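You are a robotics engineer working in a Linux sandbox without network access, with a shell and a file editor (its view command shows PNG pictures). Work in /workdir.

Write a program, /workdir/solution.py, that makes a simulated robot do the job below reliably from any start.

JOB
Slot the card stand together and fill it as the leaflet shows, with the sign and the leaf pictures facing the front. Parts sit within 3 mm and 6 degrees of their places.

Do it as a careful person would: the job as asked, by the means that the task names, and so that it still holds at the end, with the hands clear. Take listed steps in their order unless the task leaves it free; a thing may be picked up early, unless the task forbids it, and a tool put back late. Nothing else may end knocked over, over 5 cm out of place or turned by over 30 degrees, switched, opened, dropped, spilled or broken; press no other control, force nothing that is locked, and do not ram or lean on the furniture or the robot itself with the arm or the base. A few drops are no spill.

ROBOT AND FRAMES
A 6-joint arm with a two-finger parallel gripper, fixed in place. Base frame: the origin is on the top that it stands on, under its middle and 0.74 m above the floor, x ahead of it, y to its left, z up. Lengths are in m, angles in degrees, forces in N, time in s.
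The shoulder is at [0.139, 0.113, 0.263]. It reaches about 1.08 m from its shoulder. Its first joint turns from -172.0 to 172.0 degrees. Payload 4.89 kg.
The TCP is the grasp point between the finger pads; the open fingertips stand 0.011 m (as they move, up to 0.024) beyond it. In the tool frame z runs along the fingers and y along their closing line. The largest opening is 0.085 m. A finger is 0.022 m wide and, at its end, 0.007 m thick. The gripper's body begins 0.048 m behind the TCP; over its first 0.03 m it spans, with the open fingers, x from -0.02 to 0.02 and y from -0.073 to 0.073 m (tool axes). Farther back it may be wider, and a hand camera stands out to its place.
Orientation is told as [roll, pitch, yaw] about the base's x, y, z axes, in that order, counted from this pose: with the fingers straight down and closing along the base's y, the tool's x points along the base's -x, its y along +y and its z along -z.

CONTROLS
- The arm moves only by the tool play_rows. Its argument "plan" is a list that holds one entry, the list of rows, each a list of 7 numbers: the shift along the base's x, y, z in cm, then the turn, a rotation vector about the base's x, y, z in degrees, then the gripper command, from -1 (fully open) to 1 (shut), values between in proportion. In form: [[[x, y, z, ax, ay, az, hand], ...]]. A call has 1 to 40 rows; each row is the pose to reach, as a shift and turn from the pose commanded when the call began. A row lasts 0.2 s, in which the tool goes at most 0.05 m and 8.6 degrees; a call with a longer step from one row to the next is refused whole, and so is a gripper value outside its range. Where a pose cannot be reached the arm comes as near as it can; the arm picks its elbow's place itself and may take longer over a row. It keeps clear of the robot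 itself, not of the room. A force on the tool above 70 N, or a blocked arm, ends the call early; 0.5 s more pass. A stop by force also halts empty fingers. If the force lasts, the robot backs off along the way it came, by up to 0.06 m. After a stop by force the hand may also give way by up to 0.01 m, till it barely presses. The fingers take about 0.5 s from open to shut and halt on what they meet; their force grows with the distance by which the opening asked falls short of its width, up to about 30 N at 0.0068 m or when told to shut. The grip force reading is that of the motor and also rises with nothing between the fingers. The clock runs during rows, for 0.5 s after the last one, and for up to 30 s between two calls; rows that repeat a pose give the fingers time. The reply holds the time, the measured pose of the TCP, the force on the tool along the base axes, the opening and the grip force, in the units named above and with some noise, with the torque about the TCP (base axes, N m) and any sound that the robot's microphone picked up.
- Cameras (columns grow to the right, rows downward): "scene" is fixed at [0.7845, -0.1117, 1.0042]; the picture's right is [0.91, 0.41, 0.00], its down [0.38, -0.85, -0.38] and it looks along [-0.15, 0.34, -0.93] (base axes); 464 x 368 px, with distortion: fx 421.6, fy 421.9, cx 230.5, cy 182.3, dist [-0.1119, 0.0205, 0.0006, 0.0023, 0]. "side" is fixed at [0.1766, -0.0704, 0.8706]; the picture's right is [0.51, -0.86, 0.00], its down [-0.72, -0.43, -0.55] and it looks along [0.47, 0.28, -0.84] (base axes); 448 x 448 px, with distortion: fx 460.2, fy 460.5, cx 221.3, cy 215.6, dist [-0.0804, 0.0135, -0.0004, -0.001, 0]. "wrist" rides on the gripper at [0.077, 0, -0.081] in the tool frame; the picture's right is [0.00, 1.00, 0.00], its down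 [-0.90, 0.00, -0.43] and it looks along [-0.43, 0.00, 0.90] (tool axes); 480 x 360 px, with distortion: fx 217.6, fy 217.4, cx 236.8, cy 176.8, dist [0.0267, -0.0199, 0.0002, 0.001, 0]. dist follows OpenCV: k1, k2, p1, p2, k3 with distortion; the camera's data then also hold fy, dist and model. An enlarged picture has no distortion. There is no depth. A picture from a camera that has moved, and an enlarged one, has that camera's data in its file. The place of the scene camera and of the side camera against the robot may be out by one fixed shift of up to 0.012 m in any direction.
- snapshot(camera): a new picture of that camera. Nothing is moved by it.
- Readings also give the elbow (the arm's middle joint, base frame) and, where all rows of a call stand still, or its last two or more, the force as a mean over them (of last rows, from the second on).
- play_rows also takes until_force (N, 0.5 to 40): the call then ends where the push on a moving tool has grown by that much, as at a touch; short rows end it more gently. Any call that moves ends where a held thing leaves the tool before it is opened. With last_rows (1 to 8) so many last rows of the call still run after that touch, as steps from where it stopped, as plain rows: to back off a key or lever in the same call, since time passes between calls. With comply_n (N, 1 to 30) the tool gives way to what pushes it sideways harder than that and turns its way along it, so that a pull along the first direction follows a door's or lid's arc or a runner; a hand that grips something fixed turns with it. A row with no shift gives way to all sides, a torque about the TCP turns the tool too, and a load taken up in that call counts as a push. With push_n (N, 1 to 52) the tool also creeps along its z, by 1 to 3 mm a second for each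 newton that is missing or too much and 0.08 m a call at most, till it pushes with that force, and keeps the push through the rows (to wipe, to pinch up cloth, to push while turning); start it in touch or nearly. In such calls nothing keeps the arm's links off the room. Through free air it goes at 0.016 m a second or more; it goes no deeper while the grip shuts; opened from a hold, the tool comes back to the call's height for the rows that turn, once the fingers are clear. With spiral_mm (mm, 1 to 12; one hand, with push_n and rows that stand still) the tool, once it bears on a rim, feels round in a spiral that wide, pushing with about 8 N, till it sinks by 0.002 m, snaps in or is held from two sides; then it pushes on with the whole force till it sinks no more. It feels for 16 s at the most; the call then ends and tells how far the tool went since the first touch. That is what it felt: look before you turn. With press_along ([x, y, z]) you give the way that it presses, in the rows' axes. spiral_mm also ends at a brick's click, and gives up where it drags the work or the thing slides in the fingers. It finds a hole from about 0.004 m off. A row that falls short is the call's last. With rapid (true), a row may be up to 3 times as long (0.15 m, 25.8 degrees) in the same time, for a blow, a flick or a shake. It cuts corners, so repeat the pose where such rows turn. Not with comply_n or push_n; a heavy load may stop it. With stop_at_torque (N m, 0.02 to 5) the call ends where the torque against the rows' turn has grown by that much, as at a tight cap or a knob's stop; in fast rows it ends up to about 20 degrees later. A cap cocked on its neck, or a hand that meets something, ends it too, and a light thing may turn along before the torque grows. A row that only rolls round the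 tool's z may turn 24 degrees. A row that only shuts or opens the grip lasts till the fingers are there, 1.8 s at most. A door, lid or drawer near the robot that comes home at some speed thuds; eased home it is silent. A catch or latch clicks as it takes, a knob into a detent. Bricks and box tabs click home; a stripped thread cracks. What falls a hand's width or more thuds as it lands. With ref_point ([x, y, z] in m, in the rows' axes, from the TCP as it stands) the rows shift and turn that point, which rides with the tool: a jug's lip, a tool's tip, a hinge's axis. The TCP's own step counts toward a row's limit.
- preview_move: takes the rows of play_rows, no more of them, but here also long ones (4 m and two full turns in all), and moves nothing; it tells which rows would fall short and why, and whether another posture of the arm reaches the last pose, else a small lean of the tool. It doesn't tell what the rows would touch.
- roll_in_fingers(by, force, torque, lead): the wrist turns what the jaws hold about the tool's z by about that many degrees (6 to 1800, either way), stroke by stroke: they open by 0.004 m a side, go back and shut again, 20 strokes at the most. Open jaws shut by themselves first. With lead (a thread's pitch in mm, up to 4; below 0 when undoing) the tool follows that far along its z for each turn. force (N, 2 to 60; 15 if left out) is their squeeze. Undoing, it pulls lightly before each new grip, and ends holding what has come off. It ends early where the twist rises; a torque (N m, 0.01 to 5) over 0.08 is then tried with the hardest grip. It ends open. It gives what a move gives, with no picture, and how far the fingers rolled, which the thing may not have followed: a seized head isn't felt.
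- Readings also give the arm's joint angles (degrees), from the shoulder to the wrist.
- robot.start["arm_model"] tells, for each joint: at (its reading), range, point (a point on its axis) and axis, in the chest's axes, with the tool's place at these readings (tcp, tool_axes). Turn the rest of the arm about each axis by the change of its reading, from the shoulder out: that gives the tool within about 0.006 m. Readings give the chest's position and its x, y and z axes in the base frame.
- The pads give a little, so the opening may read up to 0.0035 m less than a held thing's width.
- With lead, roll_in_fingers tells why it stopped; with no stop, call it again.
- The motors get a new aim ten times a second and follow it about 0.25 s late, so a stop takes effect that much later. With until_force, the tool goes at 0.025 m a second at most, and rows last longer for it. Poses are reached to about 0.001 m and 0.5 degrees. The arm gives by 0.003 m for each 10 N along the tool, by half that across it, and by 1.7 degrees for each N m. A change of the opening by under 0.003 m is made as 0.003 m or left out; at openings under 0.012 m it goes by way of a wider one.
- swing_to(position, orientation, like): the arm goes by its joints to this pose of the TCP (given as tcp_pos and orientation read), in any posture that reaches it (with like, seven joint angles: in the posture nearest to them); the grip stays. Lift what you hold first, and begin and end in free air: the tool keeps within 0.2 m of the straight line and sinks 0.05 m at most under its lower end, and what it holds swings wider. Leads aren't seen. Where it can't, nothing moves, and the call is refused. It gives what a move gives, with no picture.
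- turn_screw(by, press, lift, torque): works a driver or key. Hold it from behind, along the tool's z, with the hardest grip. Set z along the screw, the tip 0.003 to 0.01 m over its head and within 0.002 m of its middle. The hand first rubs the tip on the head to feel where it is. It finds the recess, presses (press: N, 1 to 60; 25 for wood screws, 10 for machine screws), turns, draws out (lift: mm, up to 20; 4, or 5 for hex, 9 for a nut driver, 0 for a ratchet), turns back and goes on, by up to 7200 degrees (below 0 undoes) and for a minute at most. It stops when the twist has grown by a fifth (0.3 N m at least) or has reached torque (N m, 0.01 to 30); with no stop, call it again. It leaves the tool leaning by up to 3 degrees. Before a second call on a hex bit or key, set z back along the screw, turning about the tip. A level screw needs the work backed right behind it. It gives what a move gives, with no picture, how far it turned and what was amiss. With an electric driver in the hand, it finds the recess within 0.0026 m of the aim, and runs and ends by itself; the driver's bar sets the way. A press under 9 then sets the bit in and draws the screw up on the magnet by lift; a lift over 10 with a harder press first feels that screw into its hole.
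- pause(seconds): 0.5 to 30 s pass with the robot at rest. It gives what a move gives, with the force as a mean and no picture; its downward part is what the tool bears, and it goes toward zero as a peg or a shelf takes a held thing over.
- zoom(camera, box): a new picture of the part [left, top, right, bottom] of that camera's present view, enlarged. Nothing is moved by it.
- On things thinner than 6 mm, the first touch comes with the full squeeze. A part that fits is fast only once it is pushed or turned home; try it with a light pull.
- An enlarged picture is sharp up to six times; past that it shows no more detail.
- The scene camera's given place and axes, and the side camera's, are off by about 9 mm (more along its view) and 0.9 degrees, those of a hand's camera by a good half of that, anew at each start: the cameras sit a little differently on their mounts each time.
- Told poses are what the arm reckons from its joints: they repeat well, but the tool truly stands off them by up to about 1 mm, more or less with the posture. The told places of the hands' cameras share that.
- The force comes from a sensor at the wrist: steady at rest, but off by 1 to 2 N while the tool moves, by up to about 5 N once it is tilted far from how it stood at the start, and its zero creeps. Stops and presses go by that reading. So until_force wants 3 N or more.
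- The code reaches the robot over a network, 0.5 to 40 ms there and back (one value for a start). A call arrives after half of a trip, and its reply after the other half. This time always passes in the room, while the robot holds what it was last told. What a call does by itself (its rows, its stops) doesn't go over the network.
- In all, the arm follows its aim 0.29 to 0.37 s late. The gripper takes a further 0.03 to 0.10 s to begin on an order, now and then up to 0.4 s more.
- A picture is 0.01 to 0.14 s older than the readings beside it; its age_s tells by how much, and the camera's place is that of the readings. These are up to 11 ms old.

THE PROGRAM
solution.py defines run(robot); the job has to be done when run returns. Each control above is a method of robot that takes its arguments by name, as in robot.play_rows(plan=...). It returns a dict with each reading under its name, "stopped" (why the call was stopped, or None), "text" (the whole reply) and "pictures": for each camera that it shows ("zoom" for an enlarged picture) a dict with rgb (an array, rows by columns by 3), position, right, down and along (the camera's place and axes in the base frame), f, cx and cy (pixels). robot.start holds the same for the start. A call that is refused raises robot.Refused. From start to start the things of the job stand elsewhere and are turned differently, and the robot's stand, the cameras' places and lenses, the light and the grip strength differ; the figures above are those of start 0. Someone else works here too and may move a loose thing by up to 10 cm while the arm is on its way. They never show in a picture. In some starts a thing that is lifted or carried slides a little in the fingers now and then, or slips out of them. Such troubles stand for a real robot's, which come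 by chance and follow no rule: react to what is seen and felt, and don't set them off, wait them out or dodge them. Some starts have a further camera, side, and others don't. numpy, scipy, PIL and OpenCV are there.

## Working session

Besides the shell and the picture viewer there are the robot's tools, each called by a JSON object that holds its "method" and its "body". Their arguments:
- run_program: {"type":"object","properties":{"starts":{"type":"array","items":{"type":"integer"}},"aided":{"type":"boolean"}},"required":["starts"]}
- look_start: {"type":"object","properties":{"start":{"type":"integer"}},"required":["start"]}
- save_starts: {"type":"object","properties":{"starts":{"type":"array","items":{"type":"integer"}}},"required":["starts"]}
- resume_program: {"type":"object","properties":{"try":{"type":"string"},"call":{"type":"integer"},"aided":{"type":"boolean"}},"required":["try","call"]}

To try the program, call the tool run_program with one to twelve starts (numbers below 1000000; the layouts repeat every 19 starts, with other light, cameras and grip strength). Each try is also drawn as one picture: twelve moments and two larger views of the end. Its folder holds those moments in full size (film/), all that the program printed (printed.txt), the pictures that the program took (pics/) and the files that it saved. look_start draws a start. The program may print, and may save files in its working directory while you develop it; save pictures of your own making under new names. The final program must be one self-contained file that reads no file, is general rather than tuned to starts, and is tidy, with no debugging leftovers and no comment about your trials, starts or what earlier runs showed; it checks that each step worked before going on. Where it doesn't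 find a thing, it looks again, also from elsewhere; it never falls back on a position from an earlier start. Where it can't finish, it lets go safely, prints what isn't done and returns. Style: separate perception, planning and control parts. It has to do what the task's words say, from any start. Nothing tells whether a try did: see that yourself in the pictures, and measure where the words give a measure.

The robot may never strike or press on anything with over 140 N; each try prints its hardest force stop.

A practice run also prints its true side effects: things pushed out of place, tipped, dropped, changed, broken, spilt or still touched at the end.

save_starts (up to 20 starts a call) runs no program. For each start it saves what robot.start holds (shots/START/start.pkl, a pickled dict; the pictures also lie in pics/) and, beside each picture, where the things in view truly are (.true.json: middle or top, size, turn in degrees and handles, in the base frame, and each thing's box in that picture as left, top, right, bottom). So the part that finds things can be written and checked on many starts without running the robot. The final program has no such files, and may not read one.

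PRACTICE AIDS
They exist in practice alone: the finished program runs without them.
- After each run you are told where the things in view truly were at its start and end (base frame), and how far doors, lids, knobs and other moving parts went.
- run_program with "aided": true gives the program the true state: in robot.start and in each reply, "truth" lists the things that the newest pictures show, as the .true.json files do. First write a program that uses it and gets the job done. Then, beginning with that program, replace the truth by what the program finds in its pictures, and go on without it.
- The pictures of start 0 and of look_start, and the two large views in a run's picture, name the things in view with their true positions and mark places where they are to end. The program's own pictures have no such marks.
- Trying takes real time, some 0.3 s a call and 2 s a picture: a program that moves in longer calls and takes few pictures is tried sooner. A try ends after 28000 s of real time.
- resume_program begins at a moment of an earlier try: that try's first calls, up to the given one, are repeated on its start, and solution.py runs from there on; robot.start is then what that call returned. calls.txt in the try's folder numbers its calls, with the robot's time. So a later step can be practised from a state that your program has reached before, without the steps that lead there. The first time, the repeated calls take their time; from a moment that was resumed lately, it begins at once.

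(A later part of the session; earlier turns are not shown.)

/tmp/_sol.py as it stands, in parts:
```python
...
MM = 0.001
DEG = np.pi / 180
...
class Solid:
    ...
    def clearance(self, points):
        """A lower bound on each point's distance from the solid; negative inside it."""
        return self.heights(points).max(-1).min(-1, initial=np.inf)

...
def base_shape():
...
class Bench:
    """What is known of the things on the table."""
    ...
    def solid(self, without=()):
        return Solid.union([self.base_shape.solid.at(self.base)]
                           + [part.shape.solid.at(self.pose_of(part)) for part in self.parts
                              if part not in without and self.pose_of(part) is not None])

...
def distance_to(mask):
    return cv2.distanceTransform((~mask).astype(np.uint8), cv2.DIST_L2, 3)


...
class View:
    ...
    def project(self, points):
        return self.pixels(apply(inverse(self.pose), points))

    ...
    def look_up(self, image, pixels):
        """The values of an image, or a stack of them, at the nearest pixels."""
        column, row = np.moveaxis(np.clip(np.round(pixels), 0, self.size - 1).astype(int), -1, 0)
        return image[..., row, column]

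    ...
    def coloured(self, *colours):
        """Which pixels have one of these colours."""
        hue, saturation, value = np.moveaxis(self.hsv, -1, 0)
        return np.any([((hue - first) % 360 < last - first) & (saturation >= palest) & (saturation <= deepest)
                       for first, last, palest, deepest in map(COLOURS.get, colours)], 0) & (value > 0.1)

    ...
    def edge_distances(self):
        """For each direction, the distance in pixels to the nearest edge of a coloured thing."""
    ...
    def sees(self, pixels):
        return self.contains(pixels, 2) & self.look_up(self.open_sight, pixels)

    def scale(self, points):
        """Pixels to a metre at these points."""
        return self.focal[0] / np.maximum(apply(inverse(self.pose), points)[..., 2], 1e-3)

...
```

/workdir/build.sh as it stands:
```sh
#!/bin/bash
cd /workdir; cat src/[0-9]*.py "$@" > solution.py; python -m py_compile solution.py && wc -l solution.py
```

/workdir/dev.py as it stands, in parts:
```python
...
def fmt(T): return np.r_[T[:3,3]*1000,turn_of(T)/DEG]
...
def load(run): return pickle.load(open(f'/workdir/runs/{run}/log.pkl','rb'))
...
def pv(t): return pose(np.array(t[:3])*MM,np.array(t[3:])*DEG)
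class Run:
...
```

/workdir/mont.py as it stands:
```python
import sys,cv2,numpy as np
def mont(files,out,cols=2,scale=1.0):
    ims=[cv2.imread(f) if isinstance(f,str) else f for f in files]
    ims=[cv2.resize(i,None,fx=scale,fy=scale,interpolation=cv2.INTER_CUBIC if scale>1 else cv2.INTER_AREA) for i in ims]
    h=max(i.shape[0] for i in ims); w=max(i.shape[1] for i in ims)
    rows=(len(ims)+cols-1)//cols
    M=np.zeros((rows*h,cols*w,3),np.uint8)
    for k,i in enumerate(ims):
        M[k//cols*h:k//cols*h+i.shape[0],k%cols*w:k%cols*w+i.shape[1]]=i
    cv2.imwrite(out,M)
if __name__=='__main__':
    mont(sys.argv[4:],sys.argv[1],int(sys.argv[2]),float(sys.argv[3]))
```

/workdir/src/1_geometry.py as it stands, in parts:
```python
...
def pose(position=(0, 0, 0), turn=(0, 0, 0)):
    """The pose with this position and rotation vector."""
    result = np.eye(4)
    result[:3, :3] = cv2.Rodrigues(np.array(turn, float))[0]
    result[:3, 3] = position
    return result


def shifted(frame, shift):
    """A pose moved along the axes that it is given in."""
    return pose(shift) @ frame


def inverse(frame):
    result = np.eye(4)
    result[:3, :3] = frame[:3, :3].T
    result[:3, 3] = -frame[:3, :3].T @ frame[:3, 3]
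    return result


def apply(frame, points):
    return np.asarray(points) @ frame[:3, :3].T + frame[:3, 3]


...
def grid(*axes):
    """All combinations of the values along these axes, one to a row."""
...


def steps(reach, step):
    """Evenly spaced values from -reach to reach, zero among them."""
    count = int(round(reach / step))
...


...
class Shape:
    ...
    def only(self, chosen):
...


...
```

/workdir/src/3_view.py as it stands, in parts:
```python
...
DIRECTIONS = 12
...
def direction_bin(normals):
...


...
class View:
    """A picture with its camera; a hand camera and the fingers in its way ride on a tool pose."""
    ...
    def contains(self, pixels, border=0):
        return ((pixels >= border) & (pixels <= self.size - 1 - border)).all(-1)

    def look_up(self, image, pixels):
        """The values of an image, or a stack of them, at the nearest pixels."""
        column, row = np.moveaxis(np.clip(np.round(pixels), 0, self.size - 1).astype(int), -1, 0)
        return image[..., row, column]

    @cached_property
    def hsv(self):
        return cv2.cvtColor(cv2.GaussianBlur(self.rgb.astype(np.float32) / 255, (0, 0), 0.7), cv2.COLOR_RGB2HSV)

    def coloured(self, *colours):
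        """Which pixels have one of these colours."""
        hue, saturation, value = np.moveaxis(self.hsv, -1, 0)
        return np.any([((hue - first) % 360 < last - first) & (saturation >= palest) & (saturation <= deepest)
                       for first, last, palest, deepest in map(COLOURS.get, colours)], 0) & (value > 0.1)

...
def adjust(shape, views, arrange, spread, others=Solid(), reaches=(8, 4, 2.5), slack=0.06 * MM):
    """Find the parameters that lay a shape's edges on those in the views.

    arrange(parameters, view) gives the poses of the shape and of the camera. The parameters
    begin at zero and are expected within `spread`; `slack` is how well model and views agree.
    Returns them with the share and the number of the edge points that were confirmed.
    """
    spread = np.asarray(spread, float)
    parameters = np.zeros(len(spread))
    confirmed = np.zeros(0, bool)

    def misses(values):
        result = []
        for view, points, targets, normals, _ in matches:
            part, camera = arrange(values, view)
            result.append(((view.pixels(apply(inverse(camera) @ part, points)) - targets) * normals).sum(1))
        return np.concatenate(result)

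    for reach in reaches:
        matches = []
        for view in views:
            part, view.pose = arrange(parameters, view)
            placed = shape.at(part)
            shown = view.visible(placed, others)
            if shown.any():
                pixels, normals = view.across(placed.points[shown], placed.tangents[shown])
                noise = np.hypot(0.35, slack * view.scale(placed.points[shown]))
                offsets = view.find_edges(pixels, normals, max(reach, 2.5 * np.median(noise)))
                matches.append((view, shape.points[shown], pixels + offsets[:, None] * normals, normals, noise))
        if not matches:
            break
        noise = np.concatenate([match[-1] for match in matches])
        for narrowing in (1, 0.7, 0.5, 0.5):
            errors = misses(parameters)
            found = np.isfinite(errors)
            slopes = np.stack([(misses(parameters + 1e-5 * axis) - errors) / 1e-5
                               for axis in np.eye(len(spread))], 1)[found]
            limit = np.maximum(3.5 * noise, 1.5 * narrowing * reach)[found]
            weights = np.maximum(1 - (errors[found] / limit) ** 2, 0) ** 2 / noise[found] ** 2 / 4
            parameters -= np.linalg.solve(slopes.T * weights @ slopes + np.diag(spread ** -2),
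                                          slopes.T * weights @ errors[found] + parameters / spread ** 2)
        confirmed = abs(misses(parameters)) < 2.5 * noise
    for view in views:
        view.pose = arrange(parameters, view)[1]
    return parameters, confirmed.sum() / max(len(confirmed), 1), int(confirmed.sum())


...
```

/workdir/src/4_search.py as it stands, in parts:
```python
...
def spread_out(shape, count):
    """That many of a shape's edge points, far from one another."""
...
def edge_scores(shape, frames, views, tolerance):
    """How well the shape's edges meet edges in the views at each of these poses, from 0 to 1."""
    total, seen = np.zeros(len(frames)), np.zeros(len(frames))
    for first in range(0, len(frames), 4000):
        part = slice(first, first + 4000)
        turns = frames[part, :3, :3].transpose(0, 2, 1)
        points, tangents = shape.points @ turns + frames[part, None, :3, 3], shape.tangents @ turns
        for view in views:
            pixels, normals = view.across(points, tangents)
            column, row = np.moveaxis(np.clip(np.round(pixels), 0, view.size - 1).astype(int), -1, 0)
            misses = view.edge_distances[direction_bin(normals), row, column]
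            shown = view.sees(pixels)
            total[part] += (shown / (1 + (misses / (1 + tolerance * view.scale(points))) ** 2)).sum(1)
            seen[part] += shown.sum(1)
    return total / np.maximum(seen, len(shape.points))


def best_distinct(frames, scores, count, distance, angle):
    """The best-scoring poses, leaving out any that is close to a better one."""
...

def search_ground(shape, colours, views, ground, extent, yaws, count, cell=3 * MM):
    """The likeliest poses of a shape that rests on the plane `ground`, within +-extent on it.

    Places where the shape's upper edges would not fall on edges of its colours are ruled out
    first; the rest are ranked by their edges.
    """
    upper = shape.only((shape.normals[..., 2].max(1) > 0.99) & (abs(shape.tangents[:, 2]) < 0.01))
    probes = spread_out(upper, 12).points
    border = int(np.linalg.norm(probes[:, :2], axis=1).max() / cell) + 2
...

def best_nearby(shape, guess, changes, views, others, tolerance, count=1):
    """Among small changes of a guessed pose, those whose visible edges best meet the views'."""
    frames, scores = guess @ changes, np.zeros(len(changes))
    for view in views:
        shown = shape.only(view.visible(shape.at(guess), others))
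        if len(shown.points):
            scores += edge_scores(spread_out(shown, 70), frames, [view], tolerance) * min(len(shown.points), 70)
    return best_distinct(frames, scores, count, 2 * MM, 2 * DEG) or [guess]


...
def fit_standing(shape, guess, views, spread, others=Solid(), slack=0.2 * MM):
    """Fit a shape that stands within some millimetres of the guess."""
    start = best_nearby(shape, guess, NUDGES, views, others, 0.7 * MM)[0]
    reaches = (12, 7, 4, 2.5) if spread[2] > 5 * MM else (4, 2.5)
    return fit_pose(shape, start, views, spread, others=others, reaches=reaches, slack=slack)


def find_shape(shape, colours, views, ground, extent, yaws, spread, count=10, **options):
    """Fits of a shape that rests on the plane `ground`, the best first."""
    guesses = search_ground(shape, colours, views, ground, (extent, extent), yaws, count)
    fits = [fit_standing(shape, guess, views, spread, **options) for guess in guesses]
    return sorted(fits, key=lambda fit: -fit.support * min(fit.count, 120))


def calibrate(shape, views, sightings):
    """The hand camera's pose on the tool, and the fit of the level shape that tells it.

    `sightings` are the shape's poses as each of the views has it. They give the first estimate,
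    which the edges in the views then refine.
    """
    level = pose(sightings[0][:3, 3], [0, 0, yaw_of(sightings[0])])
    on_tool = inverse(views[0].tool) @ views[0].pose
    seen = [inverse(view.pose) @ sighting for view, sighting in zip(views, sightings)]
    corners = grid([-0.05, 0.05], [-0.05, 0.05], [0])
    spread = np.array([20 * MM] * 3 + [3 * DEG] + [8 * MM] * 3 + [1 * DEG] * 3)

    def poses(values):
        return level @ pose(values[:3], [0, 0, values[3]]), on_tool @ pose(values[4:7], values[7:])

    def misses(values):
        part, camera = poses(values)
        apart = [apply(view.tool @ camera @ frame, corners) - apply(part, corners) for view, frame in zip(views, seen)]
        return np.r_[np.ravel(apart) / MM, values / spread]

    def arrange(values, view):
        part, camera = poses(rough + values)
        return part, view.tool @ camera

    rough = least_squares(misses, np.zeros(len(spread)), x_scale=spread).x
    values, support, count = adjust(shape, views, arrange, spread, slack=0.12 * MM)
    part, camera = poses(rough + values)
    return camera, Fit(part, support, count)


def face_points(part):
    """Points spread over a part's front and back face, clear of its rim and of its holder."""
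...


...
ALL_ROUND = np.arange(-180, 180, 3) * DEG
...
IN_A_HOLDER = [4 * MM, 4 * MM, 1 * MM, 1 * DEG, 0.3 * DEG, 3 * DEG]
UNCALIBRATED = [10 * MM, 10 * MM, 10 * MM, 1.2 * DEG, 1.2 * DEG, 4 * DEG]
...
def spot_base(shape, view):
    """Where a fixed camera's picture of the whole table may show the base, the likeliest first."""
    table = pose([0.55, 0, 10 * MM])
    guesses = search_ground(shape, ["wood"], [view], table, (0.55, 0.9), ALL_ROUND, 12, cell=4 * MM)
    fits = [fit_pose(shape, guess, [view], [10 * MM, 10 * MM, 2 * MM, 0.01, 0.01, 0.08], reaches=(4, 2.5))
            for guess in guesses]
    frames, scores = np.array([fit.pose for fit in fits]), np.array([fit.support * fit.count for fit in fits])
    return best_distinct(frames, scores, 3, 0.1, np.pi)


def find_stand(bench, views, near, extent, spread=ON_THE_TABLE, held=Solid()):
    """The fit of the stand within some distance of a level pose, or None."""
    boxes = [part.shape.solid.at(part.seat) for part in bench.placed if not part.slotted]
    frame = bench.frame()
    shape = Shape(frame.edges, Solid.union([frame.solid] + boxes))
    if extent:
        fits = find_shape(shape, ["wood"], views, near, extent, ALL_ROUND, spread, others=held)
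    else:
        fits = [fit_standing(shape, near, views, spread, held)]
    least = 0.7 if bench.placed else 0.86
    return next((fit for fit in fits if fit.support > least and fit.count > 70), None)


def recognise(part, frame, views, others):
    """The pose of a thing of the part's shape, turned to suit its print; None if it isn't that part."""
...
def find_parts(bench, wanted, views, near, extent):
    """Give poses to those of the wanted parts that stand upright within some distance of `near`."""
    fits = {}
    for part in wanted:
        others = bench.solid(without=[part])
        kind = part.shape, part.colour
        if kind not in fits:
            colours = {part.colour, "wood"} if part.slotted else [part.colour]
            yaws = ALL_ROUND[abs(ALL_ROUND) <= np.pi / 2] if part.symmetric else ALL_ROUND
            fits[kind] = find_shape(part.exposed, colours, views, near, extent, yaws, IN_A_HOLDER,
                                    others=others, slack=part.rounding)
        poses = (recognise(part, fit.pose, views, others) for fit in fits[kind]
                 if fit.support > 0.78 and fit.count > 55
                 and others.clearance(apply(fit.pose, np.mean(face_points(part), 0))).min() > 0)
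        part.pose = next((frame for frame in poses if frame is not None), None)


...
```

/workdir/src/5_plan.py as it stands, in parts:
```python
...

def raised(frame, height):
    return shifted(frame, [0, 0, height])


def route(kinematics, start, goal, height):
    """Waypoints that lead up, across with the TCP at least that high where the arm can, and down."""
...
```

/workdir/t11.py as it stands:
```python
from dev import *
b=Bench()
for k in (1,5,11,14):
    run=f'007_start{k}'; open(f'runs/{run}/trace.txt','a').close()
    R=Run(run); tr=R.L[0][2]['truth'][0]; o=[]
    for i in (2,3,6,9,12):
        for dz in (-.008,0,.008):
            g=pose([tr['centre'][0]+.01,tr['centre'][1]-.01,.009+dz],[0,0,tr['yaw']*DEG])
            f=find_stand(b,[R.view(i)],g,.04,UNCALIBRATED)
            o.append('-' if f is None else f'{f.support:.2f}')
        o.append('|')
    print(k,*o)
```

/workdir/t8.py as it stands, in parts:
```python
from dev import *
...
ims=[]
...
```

View /tmp/m.png

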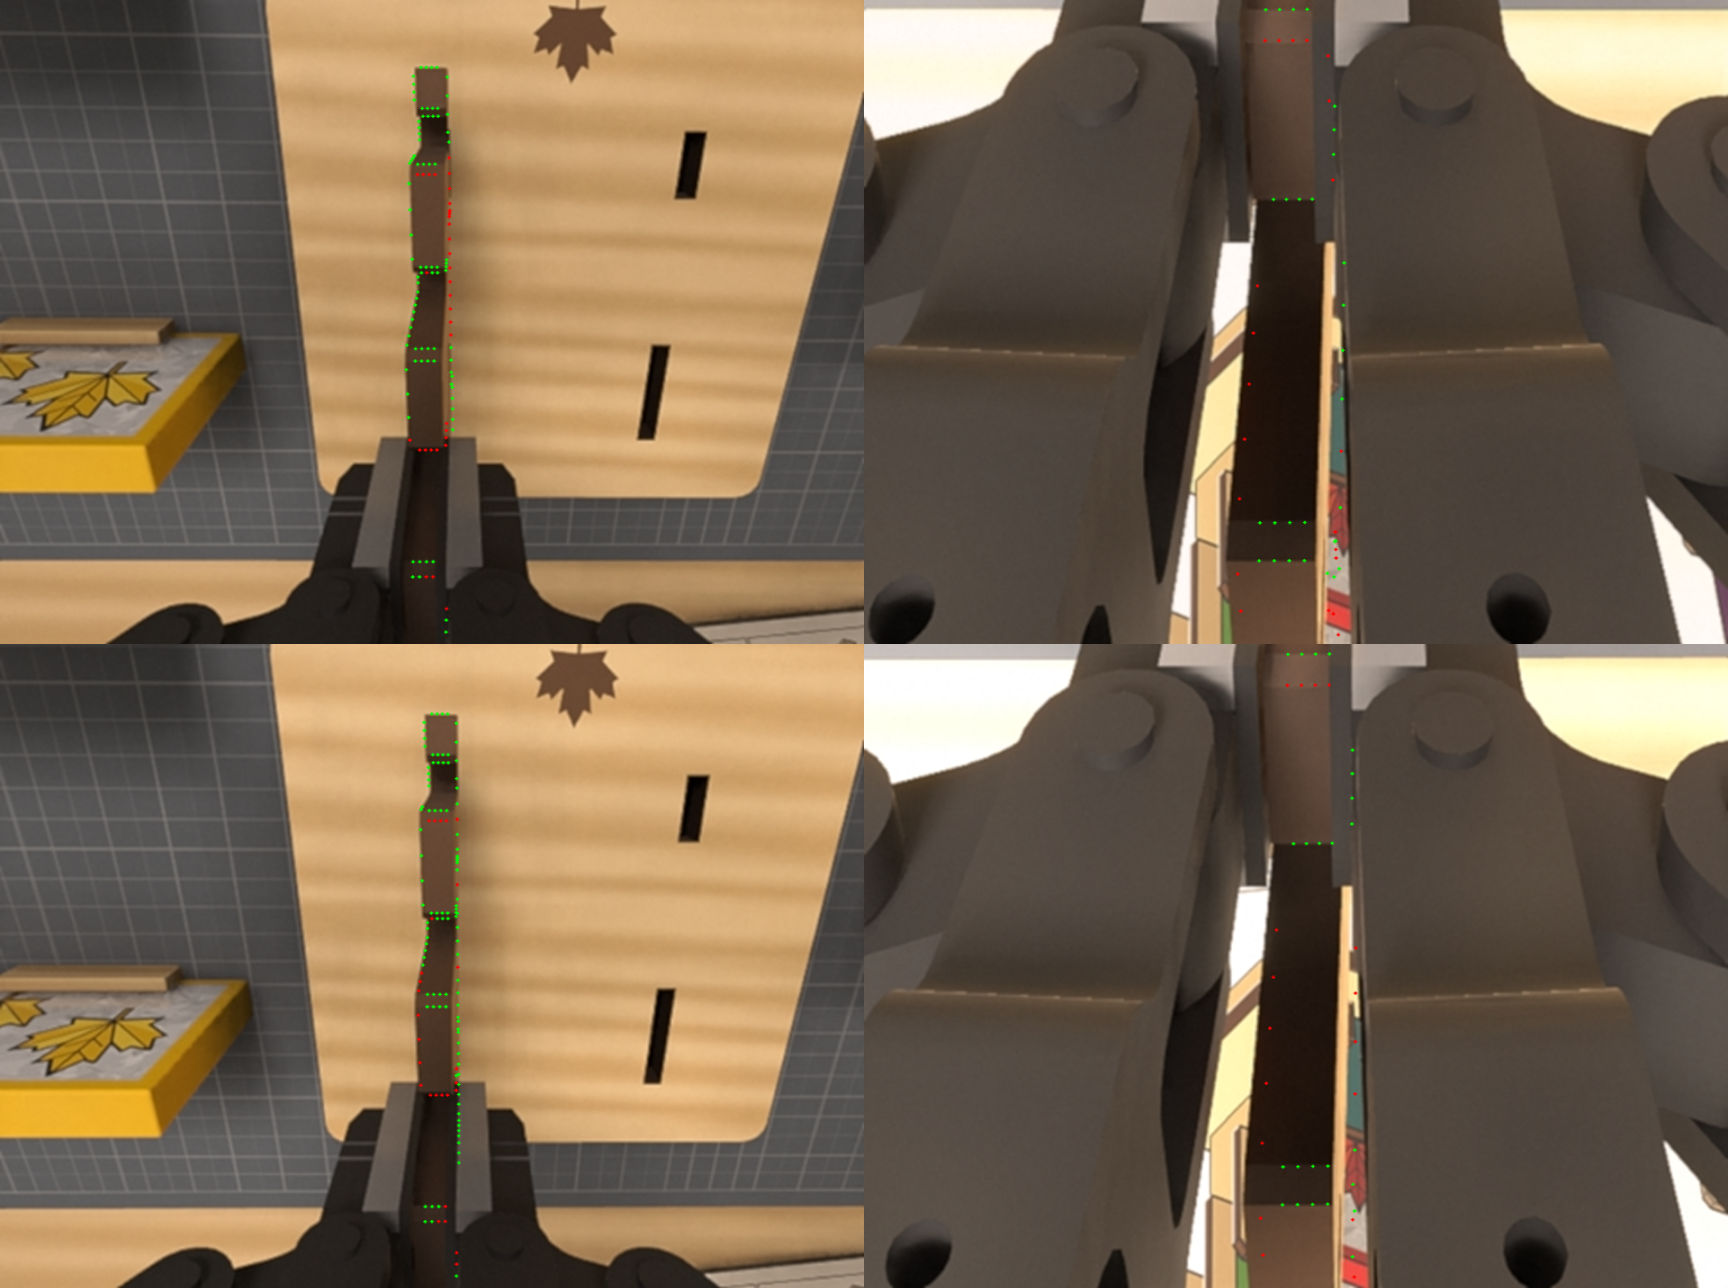

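```bash
cd /workdir && python - <<'EOF'
s=open('src/4_search.py').read()
i=s.index('def search_ground'); j=s.index('def best_nearby')
s=s[:i]+'''def plausible_poses(probes, colours, views, ground, extent, yaws, cell):
    """Poses on the plane `ground` at which most probe points fall on edges of these colours."""
    border = int(np.linalg.norm(probes[:, :2], axis=1).max() / cell) + 2
    xs, ys = (steps(reach + border * cell, cell) for reach in extent)
    misses = [np.maximum(view.edge_distances.min(0), distance_to(view.coloured(*colours))) for view in views]
    likely = {}
    for height in np.unique(probes[:, 2].round(3)):
        points = apply(ground, grid(xs, ys, [height]))
        votes, voters = np.zeros((2, len(points)))
        for view, miss in zip(views, misses):
            pixels = view.project(points)
            shown = view.sees(pixels)
            votes += shown & (view.look_up(miss, pixels) < 1.5 + 1.3 * cell * view.scale(points))
            voters += shown
        likely[height] = (votes > 0.55 * voters).reshape(len(xs), len(ys))
    frames, tallies = [], []
    for yaw in yaws:
        turned = pose(turn=[0, 0, yaw])
        shifts = np.round(apply(turned, probes)[:, :2] / cell).astype(int) + border
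        tally = sum(likely[height][i:len(xs) - 2 * border + i, j:len(ys) - 2 * border + j].astype(np.int8)
                    for (i, j), height in zip(shifts, probes[:, 2].round(3)))
        i, j = np.nonzero(tally >= 0.6 * len(probes))
        found = np.repeat(turned[None], len(i), 0)
        found[:, 0, 3], found[:, 1, 3] = xs[i + border], ys[j + border]
        frames.append(found)
        tallies.append(tally[i, j])
    return ground @ np.concatenate(frames)[np.argsort(-np.concatenate(tallies), kind="stable")[:60000]]


def search_ground(shape, colours, views, grounds, extent, yaws, count, cell=3 * MM):
    """The likeliest poses of a shape that rests on one of the planes, within +-extent on it."""
    upper = shape.only((shape.normals[..., 2].max(1) > 0.99) & (abs(shape.tangents[:, 2]) < 0.01))
    probes = spread_out(upper, 12).points
    frames = np.concatenate([plausible_poses(probes, colours, views, ground, extent, yaws, cell) for ground in grounds])
    rough = edge_scores(spread_out(upper, 20), frames, views, cell)
    frames = frames[np.argsort(-rough)[:4000]]
    scores = edge_scores(spread_out(upper, 90), frames, views, 0.6 * cell)
    return best_distinct(frames, scores, count, 12 * MM, 15 * DEG)


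'''+s[j:]
s=s.replace('''    guesses = search_ground(shape, colours, views, ground, (extent, extent), yaws, count)
''','''    grounds = [raised(ground, lift) for lift in steps(1.5 * spread[2], 5 * MM)]
    guesses = search_ground(shape, colours, views, grounds, (extent, extent), yaws, count)
''').replace("[view], table, (0.55","[view], [table], (0.55").replace("reaches = (12, 7, 4, 2.5) if","reaches = (7, 4, 2.5) if")
open('src/4_search.py','w').write(s)
s=open('src/5_plan.py').read()
s=s.replace('''def raised(frame, height):
    return shifted(frame, [0, 0, height])


''','')
open('src/5_plan.py','w').write(s)
s=open('src/1_geometry.py').read()
s=s.replace('''def inverse(frame):''','''def raised(frame, height):
    return shifted(frame, [0, 0, height])


def inverse(frame):''')
open('src/1_geometry.py','w').write(s)
EOF
time python t11.py
cat > t12.py <<'EOF'
from dev import *
R=Run('008_start0'); b=Bench(); b.base=R.base
for ii,x,ps in(((14,16),-.24,(0,2)),((18,20),.24,(7,8,9,10))):
    vs=[R.view(i) for i in ii]
    for k in ps:
        p=b.parts[k]
        F=find_shape(p.exposed,{p.colour,'wood'} if p.slotted else [p.colour],vs,b.base@pose([x,0,0]),.2,ALL_ROUND[abs(ALL_ROUND)<=np.pi/2] if p.symmetric else ALL_ROUND,IN_A_HOLDER,slack=p.rounding)
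        print(p.name,' | '.join(f"{fmt(inverse(b.base)@f.pose).round()[[0,1,5]].astype(int)} {f.support:.2f} {f.count}" for f in F[:7 if k==2 else 3]))
    find_parts(b,[p for p in b.parts if p.pose is None],vs,b.base@pose([x,0,0]),.2)
print([None if p.pose is None else fmt(inverse(b.base)@p.pose)[[0,1,5]].round().tolist() for p in b.parts])
EOF
python t12.py
```

```text
1 1.00 1.00 1.00 | 1.00 1.00 1.00 | 1.00 1.00 1.00 | 1.00 1.00 1.00 | - - - |
5 1.00 1.00 1.00 | 1.00 1.00 1.00 | 1.00 1.00 1.00 | 1.00 1.00 1.00 | 1.00 - - |
11 1.00 1.00 1.00 | 1.00 1.00 1.00 | 1.00 1.00 1.00 | 1.00 1.00 1.00 | - - - |
14 1.00 1.00 1.00 | 1.00 1.00 1.00 | 1.00 1.00 1.00 | 1.00 1.00 1.00 | - - - |
right stepped side [-190  -22   90] 0.83 341 | [ -79    7 -176] 0.40 85 | [ -47  -70 -178] 0.41 74
sign rail [-295  -88    0] 0.98 183 | [-295  -28    0] 0.96 171 | [-295   32    0] 0.91 171 | [-295 -148    0] 0.88 148 | [-295   92    0] 0.87 170 | [-298   81   -2] 0.64 128 | [-157  117    0] 0.57 85
red card box [305 -94   0] 0.93 155 | [302 -92   0] 0.75 124 | [273 -95   0] 0.62 117
yellow card box [165  37   0] 1.00 173 | [160  34   0] 0.80 147 | [198  36   0] 0.74 128
green card box [165 -93   0] 0.93 168 | [160 -92   0] 0.75 127 | [198 -94   0] 0.69 119
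purple card box [305  36   1] 0.95 177 | [300  35   1] 0.83 158 | [272  37   0] 0.73 114
[[-190.0, -22.0, 90.0], None, [-295.0, -148.0, -0.0], [-295.0, -88.0, 0.0], [-295.0, -28.0, -0.0], [-295.0, 32.0, -0.0], [-295.0, 92.0, 0.0], [305.0, -94.0, -0.0], [165.0, 37.0, 0.0], [165.0, -93.0, -0.0], [305.0, 36.0, 1.0]]
real	0m59.783s
user	1m4.593s
sys	0m1.343s
```

```bash
cd /workdir && python - <<'EOF'
s=open('src/3_view.py').read()
s=s.replace('''    confirmed = np.zeros(0, bool)

    def misses''','''    confirmed, directions = np.zeros(0, bool), np.zeros(0, int)

    def misses''')
s=s.replace("for view, points, targets, normals, _ in matches:","for view, edges, targets, normals, _ in matches:").replace("apply(inverse(camera) @ part, points))","apply(inverse(camera) @ part, edges.points))")
s=s.replace("matches.append((view, shape.points[shown], pixels","matches.append((view, shape.only(shown), pixels")
s=s.replace('''        confirmed = abs(misses(parameters)) < 2.5 * noise
''','''        confirmed = abs(misses(parameters)) < 2.5 * noise
        directions = np.concatenate([abs(match[1].tangents).argmax(1) for match in matches])
''')
s=s.replace('''    return parameters, confirmed.sum() / max(len(confirmed), 1), int(confirmed.sum())
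''','''    weights = np.minimum(16 / np.bincount(directions)[directions], 1)
    return parameters, weights @ confirmed / max(weights.sum(), 1), int(confirmed.sum())
''')
s=s.replace('''    Returns them with the share and the number of the edge points that were confirmed.
''','''    Returns them with the share and the number of the edge points that were confirmed. In the
    share, the edges along each of the shape's axes count alike.
''')
open('src/3_view.py','w').write(s)
s=open('src/4_search.py').read()
s=s.replace("likely[height] = (votes > 0.55 * voters).reshape(len(xs), len(ys))","likely[height] = (votes / np.maximum(voters, 1)).reshape(len(xs), len(ys))")
s=s.replace("j:len(ys) - 2 * border + j].astype(np.int8)","j:len(ys) - 2 * border + j]")
i=s.index('def find_shape'); j=s.index('def calibrate')
s=s[:i]+'''def fit_all(shape, guesses, views, spread, **options):
    """The fits from all these guesses, the best first."""
    fits = [fit_standing(shape, guess, views, spread, **options) for guess in guesses]
    return sorted(fits, key=lambda fit: -fit.support * min(fit.count, 120))


'''+s[j:]
s=s.replace('''    if extent:
        fits = find_shape(shape, ["wood"], views, near, extent, ALL_ROUND, spread, others=held)
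    else:
        fits = [fit_standing(shape, near, views, spread, held)]
''','''    grounds = [raised(near, lift) for lift in steps(1.5 * spread[2], 5 * MM)]
    guesses = search_ground(shape, ["wood"], views, grounds, (extent, extent), ALL_ROUND, 8) if extent else [near]
    fits = fit_all(shape, guesses, views, spread, others=held)
''')
i=s.index('    fits = {}\n'); j=s.index('        part.pose = next(')
s=s[:i]+'''    guesses = {}
    for part in wanted:
        kind = part.shape, part.colour
        if kind not in guesses:
            colours = {part.colour, "wood"} if part.slotted else [part.colour]
            yaws = ALL_ROUND[abs(ALL_ROUND) <= np.pi / 2] if part.symmetric else ALL_ROUND
            guesses[kind] = search_ground(part.exposed, colours, views, [near], (extent, extent), yaws, 12)
        others, core = bench.solid(without=[part]), np.mean(face_points(part), 0)
        free = [guess for guess in guesses[kind] if others.clearance(apply(guess, core)).min() > 2 * MM]
        fits = fit_all(part.exposed, free, views, IN_A_HOLDER, others=others, slack=part.rounding)
        poses = (recognise(part, fit.pose, views, others) for fit in fits if fit.support > 0.75 and fit.count > 55)
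'''+s[j:]
open('src/4_search.py','w').write(s)
EOF
cat > t12.py <<'EOF'
from dev import *
import dev,time
_fa=dev.fit_all
def fa(*a,**k):
    F=_fa(*a,**k)
    if V: print('    ',' | '.join(f"{fmt(inverse(b.base)@f.pose).round()[[0,1,5]].astype(int)} {f.support:.2f} {f.count}" for f in F[:2]))
    return F
dev.fit_all=fa
for run in ('008_start0','007_start1','007_start5','007_start14'):
    R=Run(run); b=Bench(); t=time.time()
    if run[2]=='7':
        V=0; tr=R.L[0][2]['truth'][0]; g=pose([*tr['centre'][:2],.009],[0,0,tr['yaw']*DEG])
        vs=[R.view(i) for i in (2,5,8,11)]
        R.camera,f=calibrate(b.base_shape,vs,[find_stand(b,[v],g,.04,UNCALIBRATED).pose for v in vs]); R.base=f.pose
        I=[i for i in R.S if i>12 and R.S[i]['box']]; G=((I[-2:],-.24),(I[:-2],.24))
    else: G=(((14,16),-.24),((18,20),.24))
    b.base=R.base; V=1
    for ii,x in G:
        find_parts(b,[p for p in b.parts if p.pose is None],[R.view(i) for i in ii],b.base@pose([x,0,0]),.2)
    print(run,round(time.time()-t),[None if p.pose is None else fmt(inverse(b.base)@p.pose)[[0,1,5]].round().astype(int).tolist() for p in b.parts])
EOF
python t12.py | grep -v '^ *$'
```

```text
     [-190  -22   90] 0.79 341 | [-178  197 -133] 0.60 38
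     [-178  197 -133] 0.60 38 | [-172  188 -117] 0.36 64
     [-295  -88    0] 0.99 183 | [-295  -28    0] 0.94 171
     [-295  -88    0] 0.99 183 | [-295  -28    0] 0.94 171
     [-295  -28    0] 0.94 171 | [-295   32    0] 0.86 171
     [-295   32    0] 0.86 171 | [-295   92    0] 0.82 170
     [-295   92    0] 0.82 170 | [-298   81   -2] 0.58 128
     [246  20 180] 0.41 138 | [190  23 -10] 0.40 160
     [305 -94   0] 0.96 155 | [302 -92   0] 0.63 124
     [165  37   0] 1.00 173 | [171  22   0] 0.72 139
     [165 -93   0] 0.95 168 | [160 -92   0] 0.63 127
     [305  36   1] 0.96 177 | [272  37   0] 0.74 111
008_start0 9 [[-190, -22, 90], None, [-295, -148, 0], [-295, -88, 0], [-295, -28, 0], [-295, 32, 0], [-295, 92, 0], [305, -94, 0], [165, 37, 0], [165, -93, 0], [305, 36, 1]]
     [-135  -24   90] 0.90 369 | [-190  -24   90] 0.83 299
     [-190  -24   90] 0.83 299
     [-295 -150    0] 0.97 175 | [-295  -90    0] 0.96 174
     [-295  -90    0] 0.96 174 | [-295  -90    0] 0.95 169
     [-295   30    0] 0.95 158 | [-295  -30    0] 0.94 143
     [-295  -30    0] 0.94 143 | [-295   89    0] 0.86 169
     [-295   89    0] 0.86 169 | [-399  -56  -90] 0.49 62
     [305 -91   0] 1.00 62 | [305 -91   0] 1.00 61
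     [166  39   0] 1.00 106 | [158  36   0] 0.72 85
     [166 -91   0] 0.84 62 | [159 -90   1] 0.68 56
     [305  39   1] 0.98 80 | [305  39   1] 0.98 80
007_start1 16 [[-135, -24, 90], [-190, -24, 90], [-295, -150, 0], [-295, -90, 0], [-295, 30, 0], [-295, -30, 0], [-295, 89, 0], None, [166, 39, 0], None, [305, 39, 1]]
     [-190  -22   90] 0.87 307 | [-135  -21   90] 0.84 349
     [-135  -21   90] 0.85 349 | [-300  -27   -1] 0.37 126
     [-295  -88    0] 0.96 170 | [-295 -148    0] 0.95 196
     [-295  -88    0] 0.96 170 | [-296  -28    0] 0.95 144
     [-296  -28    0] 0.95 144 | [-296   33    0] 0.94 160
     [-296   33    0] 0.94 160 | [-295   92    0] 0.89 172
     [-295   92    0] 0.89 172 | [-294   28   -2] 0.48 84
     [305 -94   0] 0.94 144 | [299 -93  -1] 0.66 124
     [164  36   0] 0.98 193 | [131  34   1] 0.72 120
     [165 -94   0] 0.98 167 | [ 163 -103  -12] 0.69 108
     [304  36   1] 0.95 179 | [299  34   2] 0.73 168
007_start5 19 [[-190, -22, 90], [-135, -21, 90], [-295, -148, 0], [-295, -88, 0], [-296, -28, 0], [-296, 33, 0], [-295, 92, 0], [305, -94, 0], [164, 36, 0], [165, -94, 0], [304, 36, 1]]
     [-135  -21   90] 0.87 372 | [-190  -21   90] 0.84 312
     [-190  -21   90] 0.84 312 | [-291   25 -170] 0.44 156
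     [-295 -147    0] 0.92 143 | [-296  -28    0] 0.91 172
     [-296  -28    0] 0.91 172 | [-295   92    0] 0.91 175
     [-295   92    0] 0.91 175 | [-295  -88    0] 0.90 167
     [-295  -88    0] 0.90 167 | [-295   33    0] 0.90 161
     [-295   33    0] 0.90 161 | [-398  -23  -92] 0.46 62
     [305 -94   0] 1.00 66 | [305 -94   0] 0.99 65
     [165  37   0] 1.00 107 | [159  34   0] 0.77 88
     [165 -94  -1] 0.86 54 | [165 -94   0] 0.80 45
     [304  36   1] 0.98 81 | [305  37   1] 0.97 80
007_start14 19 [[-135, -21, 90], [-190, -21, 90], [-295, -147, 0], [-296, -28, 0], [-295, 92, 0], [-295, -88, 0], [-295, 33, 0], None, [165, 37, 0], None, [304, 36, 1]]
```

```bash
cd /workdir && cat > t13.py <<'EOF'
from dev import *
R=Run('008_start0'); b=Bench(); b.base=R.base; p=b.parts[0]
vs=[R.view(i) for i in (14,16)]; sh=p.exposed
upper = sh.only((sh.normals[..., 2].max(1) > 0.99) & (abs(sh.tangents[:, 2]) < 0.01))
probes=spread_out(upper,12).points
print(probes*1000)
F=plausible_poses(probes,['wood'],vs,b.base@pose([-.24,0,0]),(.2,.2),ALL_ROUND,.003); print(len(F))
for x in (-135,-190):
    T=b.base@pv([x,-22,0,0,0,90]); d=np.linalg.norm(F[:,:3,3]-T[:3,3],axis=1)+.1*abs(F[:,:3,:3]-T[:3,:3]).max((1,2)); print(d.argmin(),d.min())
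    r=edge_scores(spread_out(upper,20),F,vs,.003); print(r[d.argmin()],np.sort(r)[::-1][[0,100,min(3999,len(r)-1)]])
    for v in vs:
        px=v.project(apply(T,probes)); print(v.sees(px)*1, v.look_up(v.edge_distances.min(0),px).round(1), v.look_up(distance_to(v.coloured('wood')),px).round(1))
    print(fit_standing(sh,T,vs,IN_A_HOLDER).support)
EOF
python t13.py
```

```text
[[ 65.    -1.5  132.  ]
 [-54.85   3.    20.  ]
 [  3.85   1.5   92.  ]
 [-31.85  -1.5   52.  ]
 [ 49.15   3.   100.  ]
 [ -0.38  -3.    60.  ]
 [ 26.85  -3.    80.  ]
 [-20.65   3.    72.  ]
 [ 29.85  -1.5  112.  ]
 [-48.15   1.5   52.  ]
 [-65.    -1.5   32.  ]
 [ 18.65   3.    92.  ]]
60000
48866 0.013043276879580479
0.6460342070191123 [0.84 0.75 0.6 ]
[0 1 1 1 1 1 1 1 1 1 1 1] [2.9 1.  2.9 0.  0.  1.  0.  0.  1.4 1.  0.  1.4] [0. 0. 0. 0. 0. 0. 0. 0. 0. 0. 0. 0.]
[0 1 1 1 1 1 1 1 0 1 1 1] [2.3 1.9 1.4 0.  0.  0.  1.  1.  1.9 1.4 0.  1. ] [0. 0. 0. 0. 0. 0. 0. 0. 0. 0. 0. 0.]
0.878770142900578
28035 0.0014142135623731
0.7500926267171066 [0.84 0.75 0.6 ]
[1 1 1 1 1 1 1 1 1 1 1 1] [1.  1.9 1.  1.  1.4 1.  1.  4.2 1.9 1.  0.  1. ] [0. 0. 0. 0. 0. 0. 0. 0. 0. 0. 0. 0.]
[1 1 1 1 1 1 1 1 1 1 1 1] [0.  1.  1.9 1.  0.  1.  1.  3.7 1.  1.  1.  1.9] [0. 0. 0. 0. 0. 0. 0. 0. 0. 0. 0. 0.]
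0.816410503910504
```

```bash
cd /workdir && python - <<'EOF'
s=open('src/4_search.py').read()
i=s.index('def plausible_poses'); j=s.index('def best_nearby')
s=s[:i]+'''def plane_scores(views, colours, plane, places, tolerance):
    """For places on a plane, how well an edge in each direction meets edges of these colours."""
    points = apply(plane, places)
    angles = np.pi * np.arange(DIRECTIONS) / DIRECTIONS
    total, seen = np.zeros((DIRECTIONS, len(points)), np.float32), np.zeros(len(points), np.float32)
    for view in views:
        pixels = view.project(points)
        shown = view.sees(pixels)
        pixels, limits = pixels[shown], 1 + tolerance * view.scale(points[shown])
        runs = [view.project(points[shown] + 0.1 * MM * axis) - pixels for axis in plane[:3, :2].T]
        normals = (np.cos(angles)[:, None, None] * runs[0] + np.sin(angles)[:, None, None] * runs[1]) @ [[0, 1], [-1, 0]]
        misses = np.maximum(view.edge_misses(pixels, normals), view.look_up(distance_to(view.coloured(*colours)), pixels) - 1)
        total[:, shown] += 1 / (1 + (misses / limits) ** 2)
        seen += shown
    return total / np.maximum(seen, 1)


def search_ground(shape, colours, views, grounds, extent, yaws, count, cell=3 * MM):
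    """The likeliest poses of a shape that rests on one of the planes, within +-extent on it.

    Every place and yaw is scored by the shape's level upper edges; the best are scored again
    without rounding.
    """
    upper = shape.only((shape.normals[..., 2].max(1) > 0.99) & (abs(shape.tangents[:, 2]) < 0.01))
    probes = spread_out(upper, 36)
    heights = probes.points[:, 2].round(3)
    border = int(np.linalg.norm(probes.points[:, :2], axis=1).max() / cell) + 2
    xs, ys = (steps(reach + border * cell, cell) for reach in extent)
    frames, rough = [], []
    for ground in grounds:
        maps = {height: plane_scores(views, colours, ground, grid(xs, ys, [height]), cell).reshape(-1, len(xs), len(ys))
                for height in set(heights)}
        for yaw in yaws:
            turned = pose(turn=[0, 0, yaw])
            shifts = np.round(apply(turned, probes.points)[:, :2] / cell).astype(int) + border
            score = sum(maps[height][direction, i:len(xs) - 2 * border + i, j:len(ys) - 2 * border + j]
                        for (i, j), height, direction
                        in zip(shifts, heights, direction_bin(probes.tangents @ turned[:2, :3].T)))
            i, j = np.unravel_index(np.argpartition(-score, 300, axis=None)[:300], score.shape)
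            found = np.repeat(turned[None], len(i), 0)
            found[:, 0, 3], found[:, 1, 3] = xs[i + border], ys[j + border]
            frames.append(ground @ found)
            rough.append(score[i, j])
    frames = np.concatenate(frames)[np.argsort(-np.concatenate(rough))[:3000]]
    scores = edge_scores(spread_out(upper, 90), frames, views, 0.6 * cell)
    return best_distinct(frames, scores, count, 12 * MM, 15 * DEG)


'''+s[j:]
s=s.replace('''            column, row = np.moveaxis(np.clip(np.round(pixels), 0, view.size - 1).astype(int), -1, 0)
            misses = view.edge_distances[direction_bin(normals), row, column]
''','''            misses = view.edge_misses(pixels, normals)
''')
open('src/4_search.py','w').write(s)
s=open('src/3_view.py').read()
s=s.replace('''    @cached_property
    def open_sight''','''    def edge_misses(self, pixels, normals):
        """The distance from each pixel to the nearest edge with about that normal."""
        column, row = np.moveaxis(np.clip(np.round(pixels), 0, self.size - 1).astype(int), -1, 0)
        return self.edge_distances[direction_bin(normals), row, column]

    @cached_property
    def open_sight''')
open('src/3_view.py','w').write(s)
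EOF
python t12.py | grep -v '^  '; time python t11.py
cat > t4.py <<'EOF'
from dev import *
import json,time
B=base_shape(); o=[]
for k in range(19):
    s=pickle.load(open(f'shots/{k}/start.pkl','rb')); t=time.time()
    tr=[t for t in json.load(open(f'shots/{k}/pics/000_scene.true.json'))['things'] if t['name']=='stand base'][0]
    F=spot_base(B,View(s['pictures']['scene']))
    o.append((k,[round(1000*np.linalg.norm(f[:2,3]-tr['centre'][:2])) for f in F]))
print(o,time.time()-t)
EOF
python t4.py
```

```text
008_start0 10 [[-135, -22, 90], [-190, -22, 90], [-295, -148, 0], [-295, -88, 0], [-295, -28, 0], [-295, 32, 0], [-295, 92, 0], [305, -94, 0], [165, 37, 0], [165, -93, 0], [305, 36, 1]]
007_start1 11 [[-135, -24, 90], [-190, -24, 90], [-295, -150, 0], [-295, -90, 0], [-295, 30, 0], [-295, -30, 0], [-295, 89, 0], None, [166, 39, 0], None, [305, 39, 1]]
007_start5 12 [[-190, -22, 90], [-135, -21, 90], [-295, -148, 0], [-295, -88, 0], [-296, -28, 0], [-296, 33, 0], [-295, 92, 0], [305, -94, 0], [164, 36, 0], [165, -94, 0], [304, 36, 1]]
007_start14 11 [[-135, -21, 90], [-190, -21, 90], [-295, -147, 0], [-296, -28, 0], [-295, 92, 0], [-295, -88, 0], [-295, 33, 0], None, [165, 37, 0], None, [304, 36, 1]]
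1 1.00 1.00 1.00 | 1.00 1.00 1.00 | 1.00 1.00 1.00 | 1.00 1.00 1.00 | 1.00 1.00 1.00 |
5 1.00 1.00 1.00 | 1.00 1.00 1.00 | 1.00 1.00 1.00 | 1.00 1.00 1.00 | 1.00 1.00 1.00 |
11 1.00 1.00 1.00 | 1.00 1.00 1.00 | 1.00 1.00 1.00 | 1.00 1.00 1.00 | 1.00 1.00 1.00 |
14 1.00 1.00 1.00 | 1.00 1.00 1.00 | 1.00 1.00 1.00 | 1.00 1.00 1.00 | 1.00 1.00 1.00 |
[(0, [23, 455, 250]), (1, [5, 459]), (2, [30, 431, 476]), (3, [5, 553]), (4, [26, 524, 298]), (5, [11, 284]), (6, [13, 544]), (7, [20, 440, 498]), (8, [4, 509, 289]), (9, [4, 291]), (10, [14, 566, 292]), (11, [27, 445]), (12, [13, 450, 557]), (13, [16, 442, 357]), (14, [19, 483, 519]), (15, [16, 520]), (16, [20, 462]), (17, [29, 444]), (18, [8, 290])] 0.7279942035675049
real	0m36.256s
user	0m42.033s
sys	0m0.308s
```

```bash
cd /workdir && sed -i '/^for ii,x in/,/^print(\[fmt/d' t8.py && python t8.py
```

```text
[ 72.84   4.72 -77.03 -20.52 -19.61  87.94] [659.75 231.63   9.23   0.     0.     0.23]
[-0.12 -0.56  0.05 -0.   -0.29  0.05] 0.9460784313725489 95
[-0.2  -0.59  0.37 -0.   -0.22  0.07] 0.9166666666666666 67
   at contact [ 1.19  0.35 11.63 -0.32 -0.51 -0.89]
[-0.16 -0.55  0.08 -0.   -0.28  0.05] 0.9558823529411763 97
[-0.29 -0.6   0.44 -0.   -0.14  0.08] 0.9242424242424241 68
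   at contact [ 0.59  1.15 11.22 -0.22 -0.3  -0.28]
[-0.2  -0.55  0.1  -0.   -0.21  0.04] 0.9460784313725489 95
[-0.29 -0.63  0.38 -0.   -0.11  0.12] 0.9242424242424242 68
   at contact [ 0.75  1.61 11.1   0.09 -0.04 -0.19]
```

```bash
cd /workdir && ./build.sh rec.py
```

```text
1320 solution.py
```

{"method": "run_program", "body": {"starts": [0], "aided": true}}

```text
start 0: the program ran to its end; ended at 362 s after 230 calls; force stops 0; side effects: none; picture: runs/009_start0/film.png
truly, at the start (base frame, m): stand base middle [0.66, 0.231, 0.024], turned 0.0 degrees; stepped side middle [0.525, 0.208, 0.075], turned 0.0 degrees; stepped side middle [0.47, 0.208, 0.075], turned 0.0 degrees; sign rail middle [0.365, 0.082, 0.039], turned 0.0 degrees; plain rail middle [0.365, 0.142, 0.039], turned 0.0 degrees; plain rail middle [0.365, 0.202, 0.039], turned 0.0 degrees; plain rail middle [0.365, 0.262, 0.039], turned 0.0 degrees; plain rail middle [0.365, 0.322, 0.039], turned 0.0 degrees; red card box middle [0.965, 0.137, 0.048], turned 0.0 degrees; yellow card box middle [0.825, 0.267, 0.048], turned 0.0 degrees; green card box middle [0.825, 0.137, 0.048], turned 0.0 degrees; purple card box middle [0.965, 0.267, 0.048], turned 0.0 degrees
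truly, at the end (base frame, m): stand base middle [0.66, 0.228, 0.024], turned 0.0 degrees; stepped side middle [0.696, 0.235, 0.094], turned 0.0 degrees; stepped side middle [0.624, 0.236, 0.094], turned 0.0 degrees; sign rail middle [0.66, 0.182, 0.07], turned 0.0 degrees; plain rail middle [0.66, 0.208, 0.09], turned 0.0 degrees; plain rail middle [0.66, 0.234, 0.11], turned 0.0 degrees; plain rail middle [0.66, 0.261, 0.13], turned 0.0 degrees; plain rail middle [0.66, 0.287, 0.15], turned -1.0 degrees; red card box middle [0.66, 0.195, 0.119], turned 0.0 degrees; yellow card box middle [0.659, 0.221, 0.139], turned 0.0 degrees; green card box middle [0.66, 0.247, 0.159], turned -1.0 degrees; purple card box middle [0.659, 0.273, 0.179], turned 0.0 degrees; grey project board middle [0.66, 0.207, 0.014], turned 0.0 degrees; card stand leaflet middle [0.636, 0.524, 0.133], turned 8.0 degrees
cpu 25 calls 231
```

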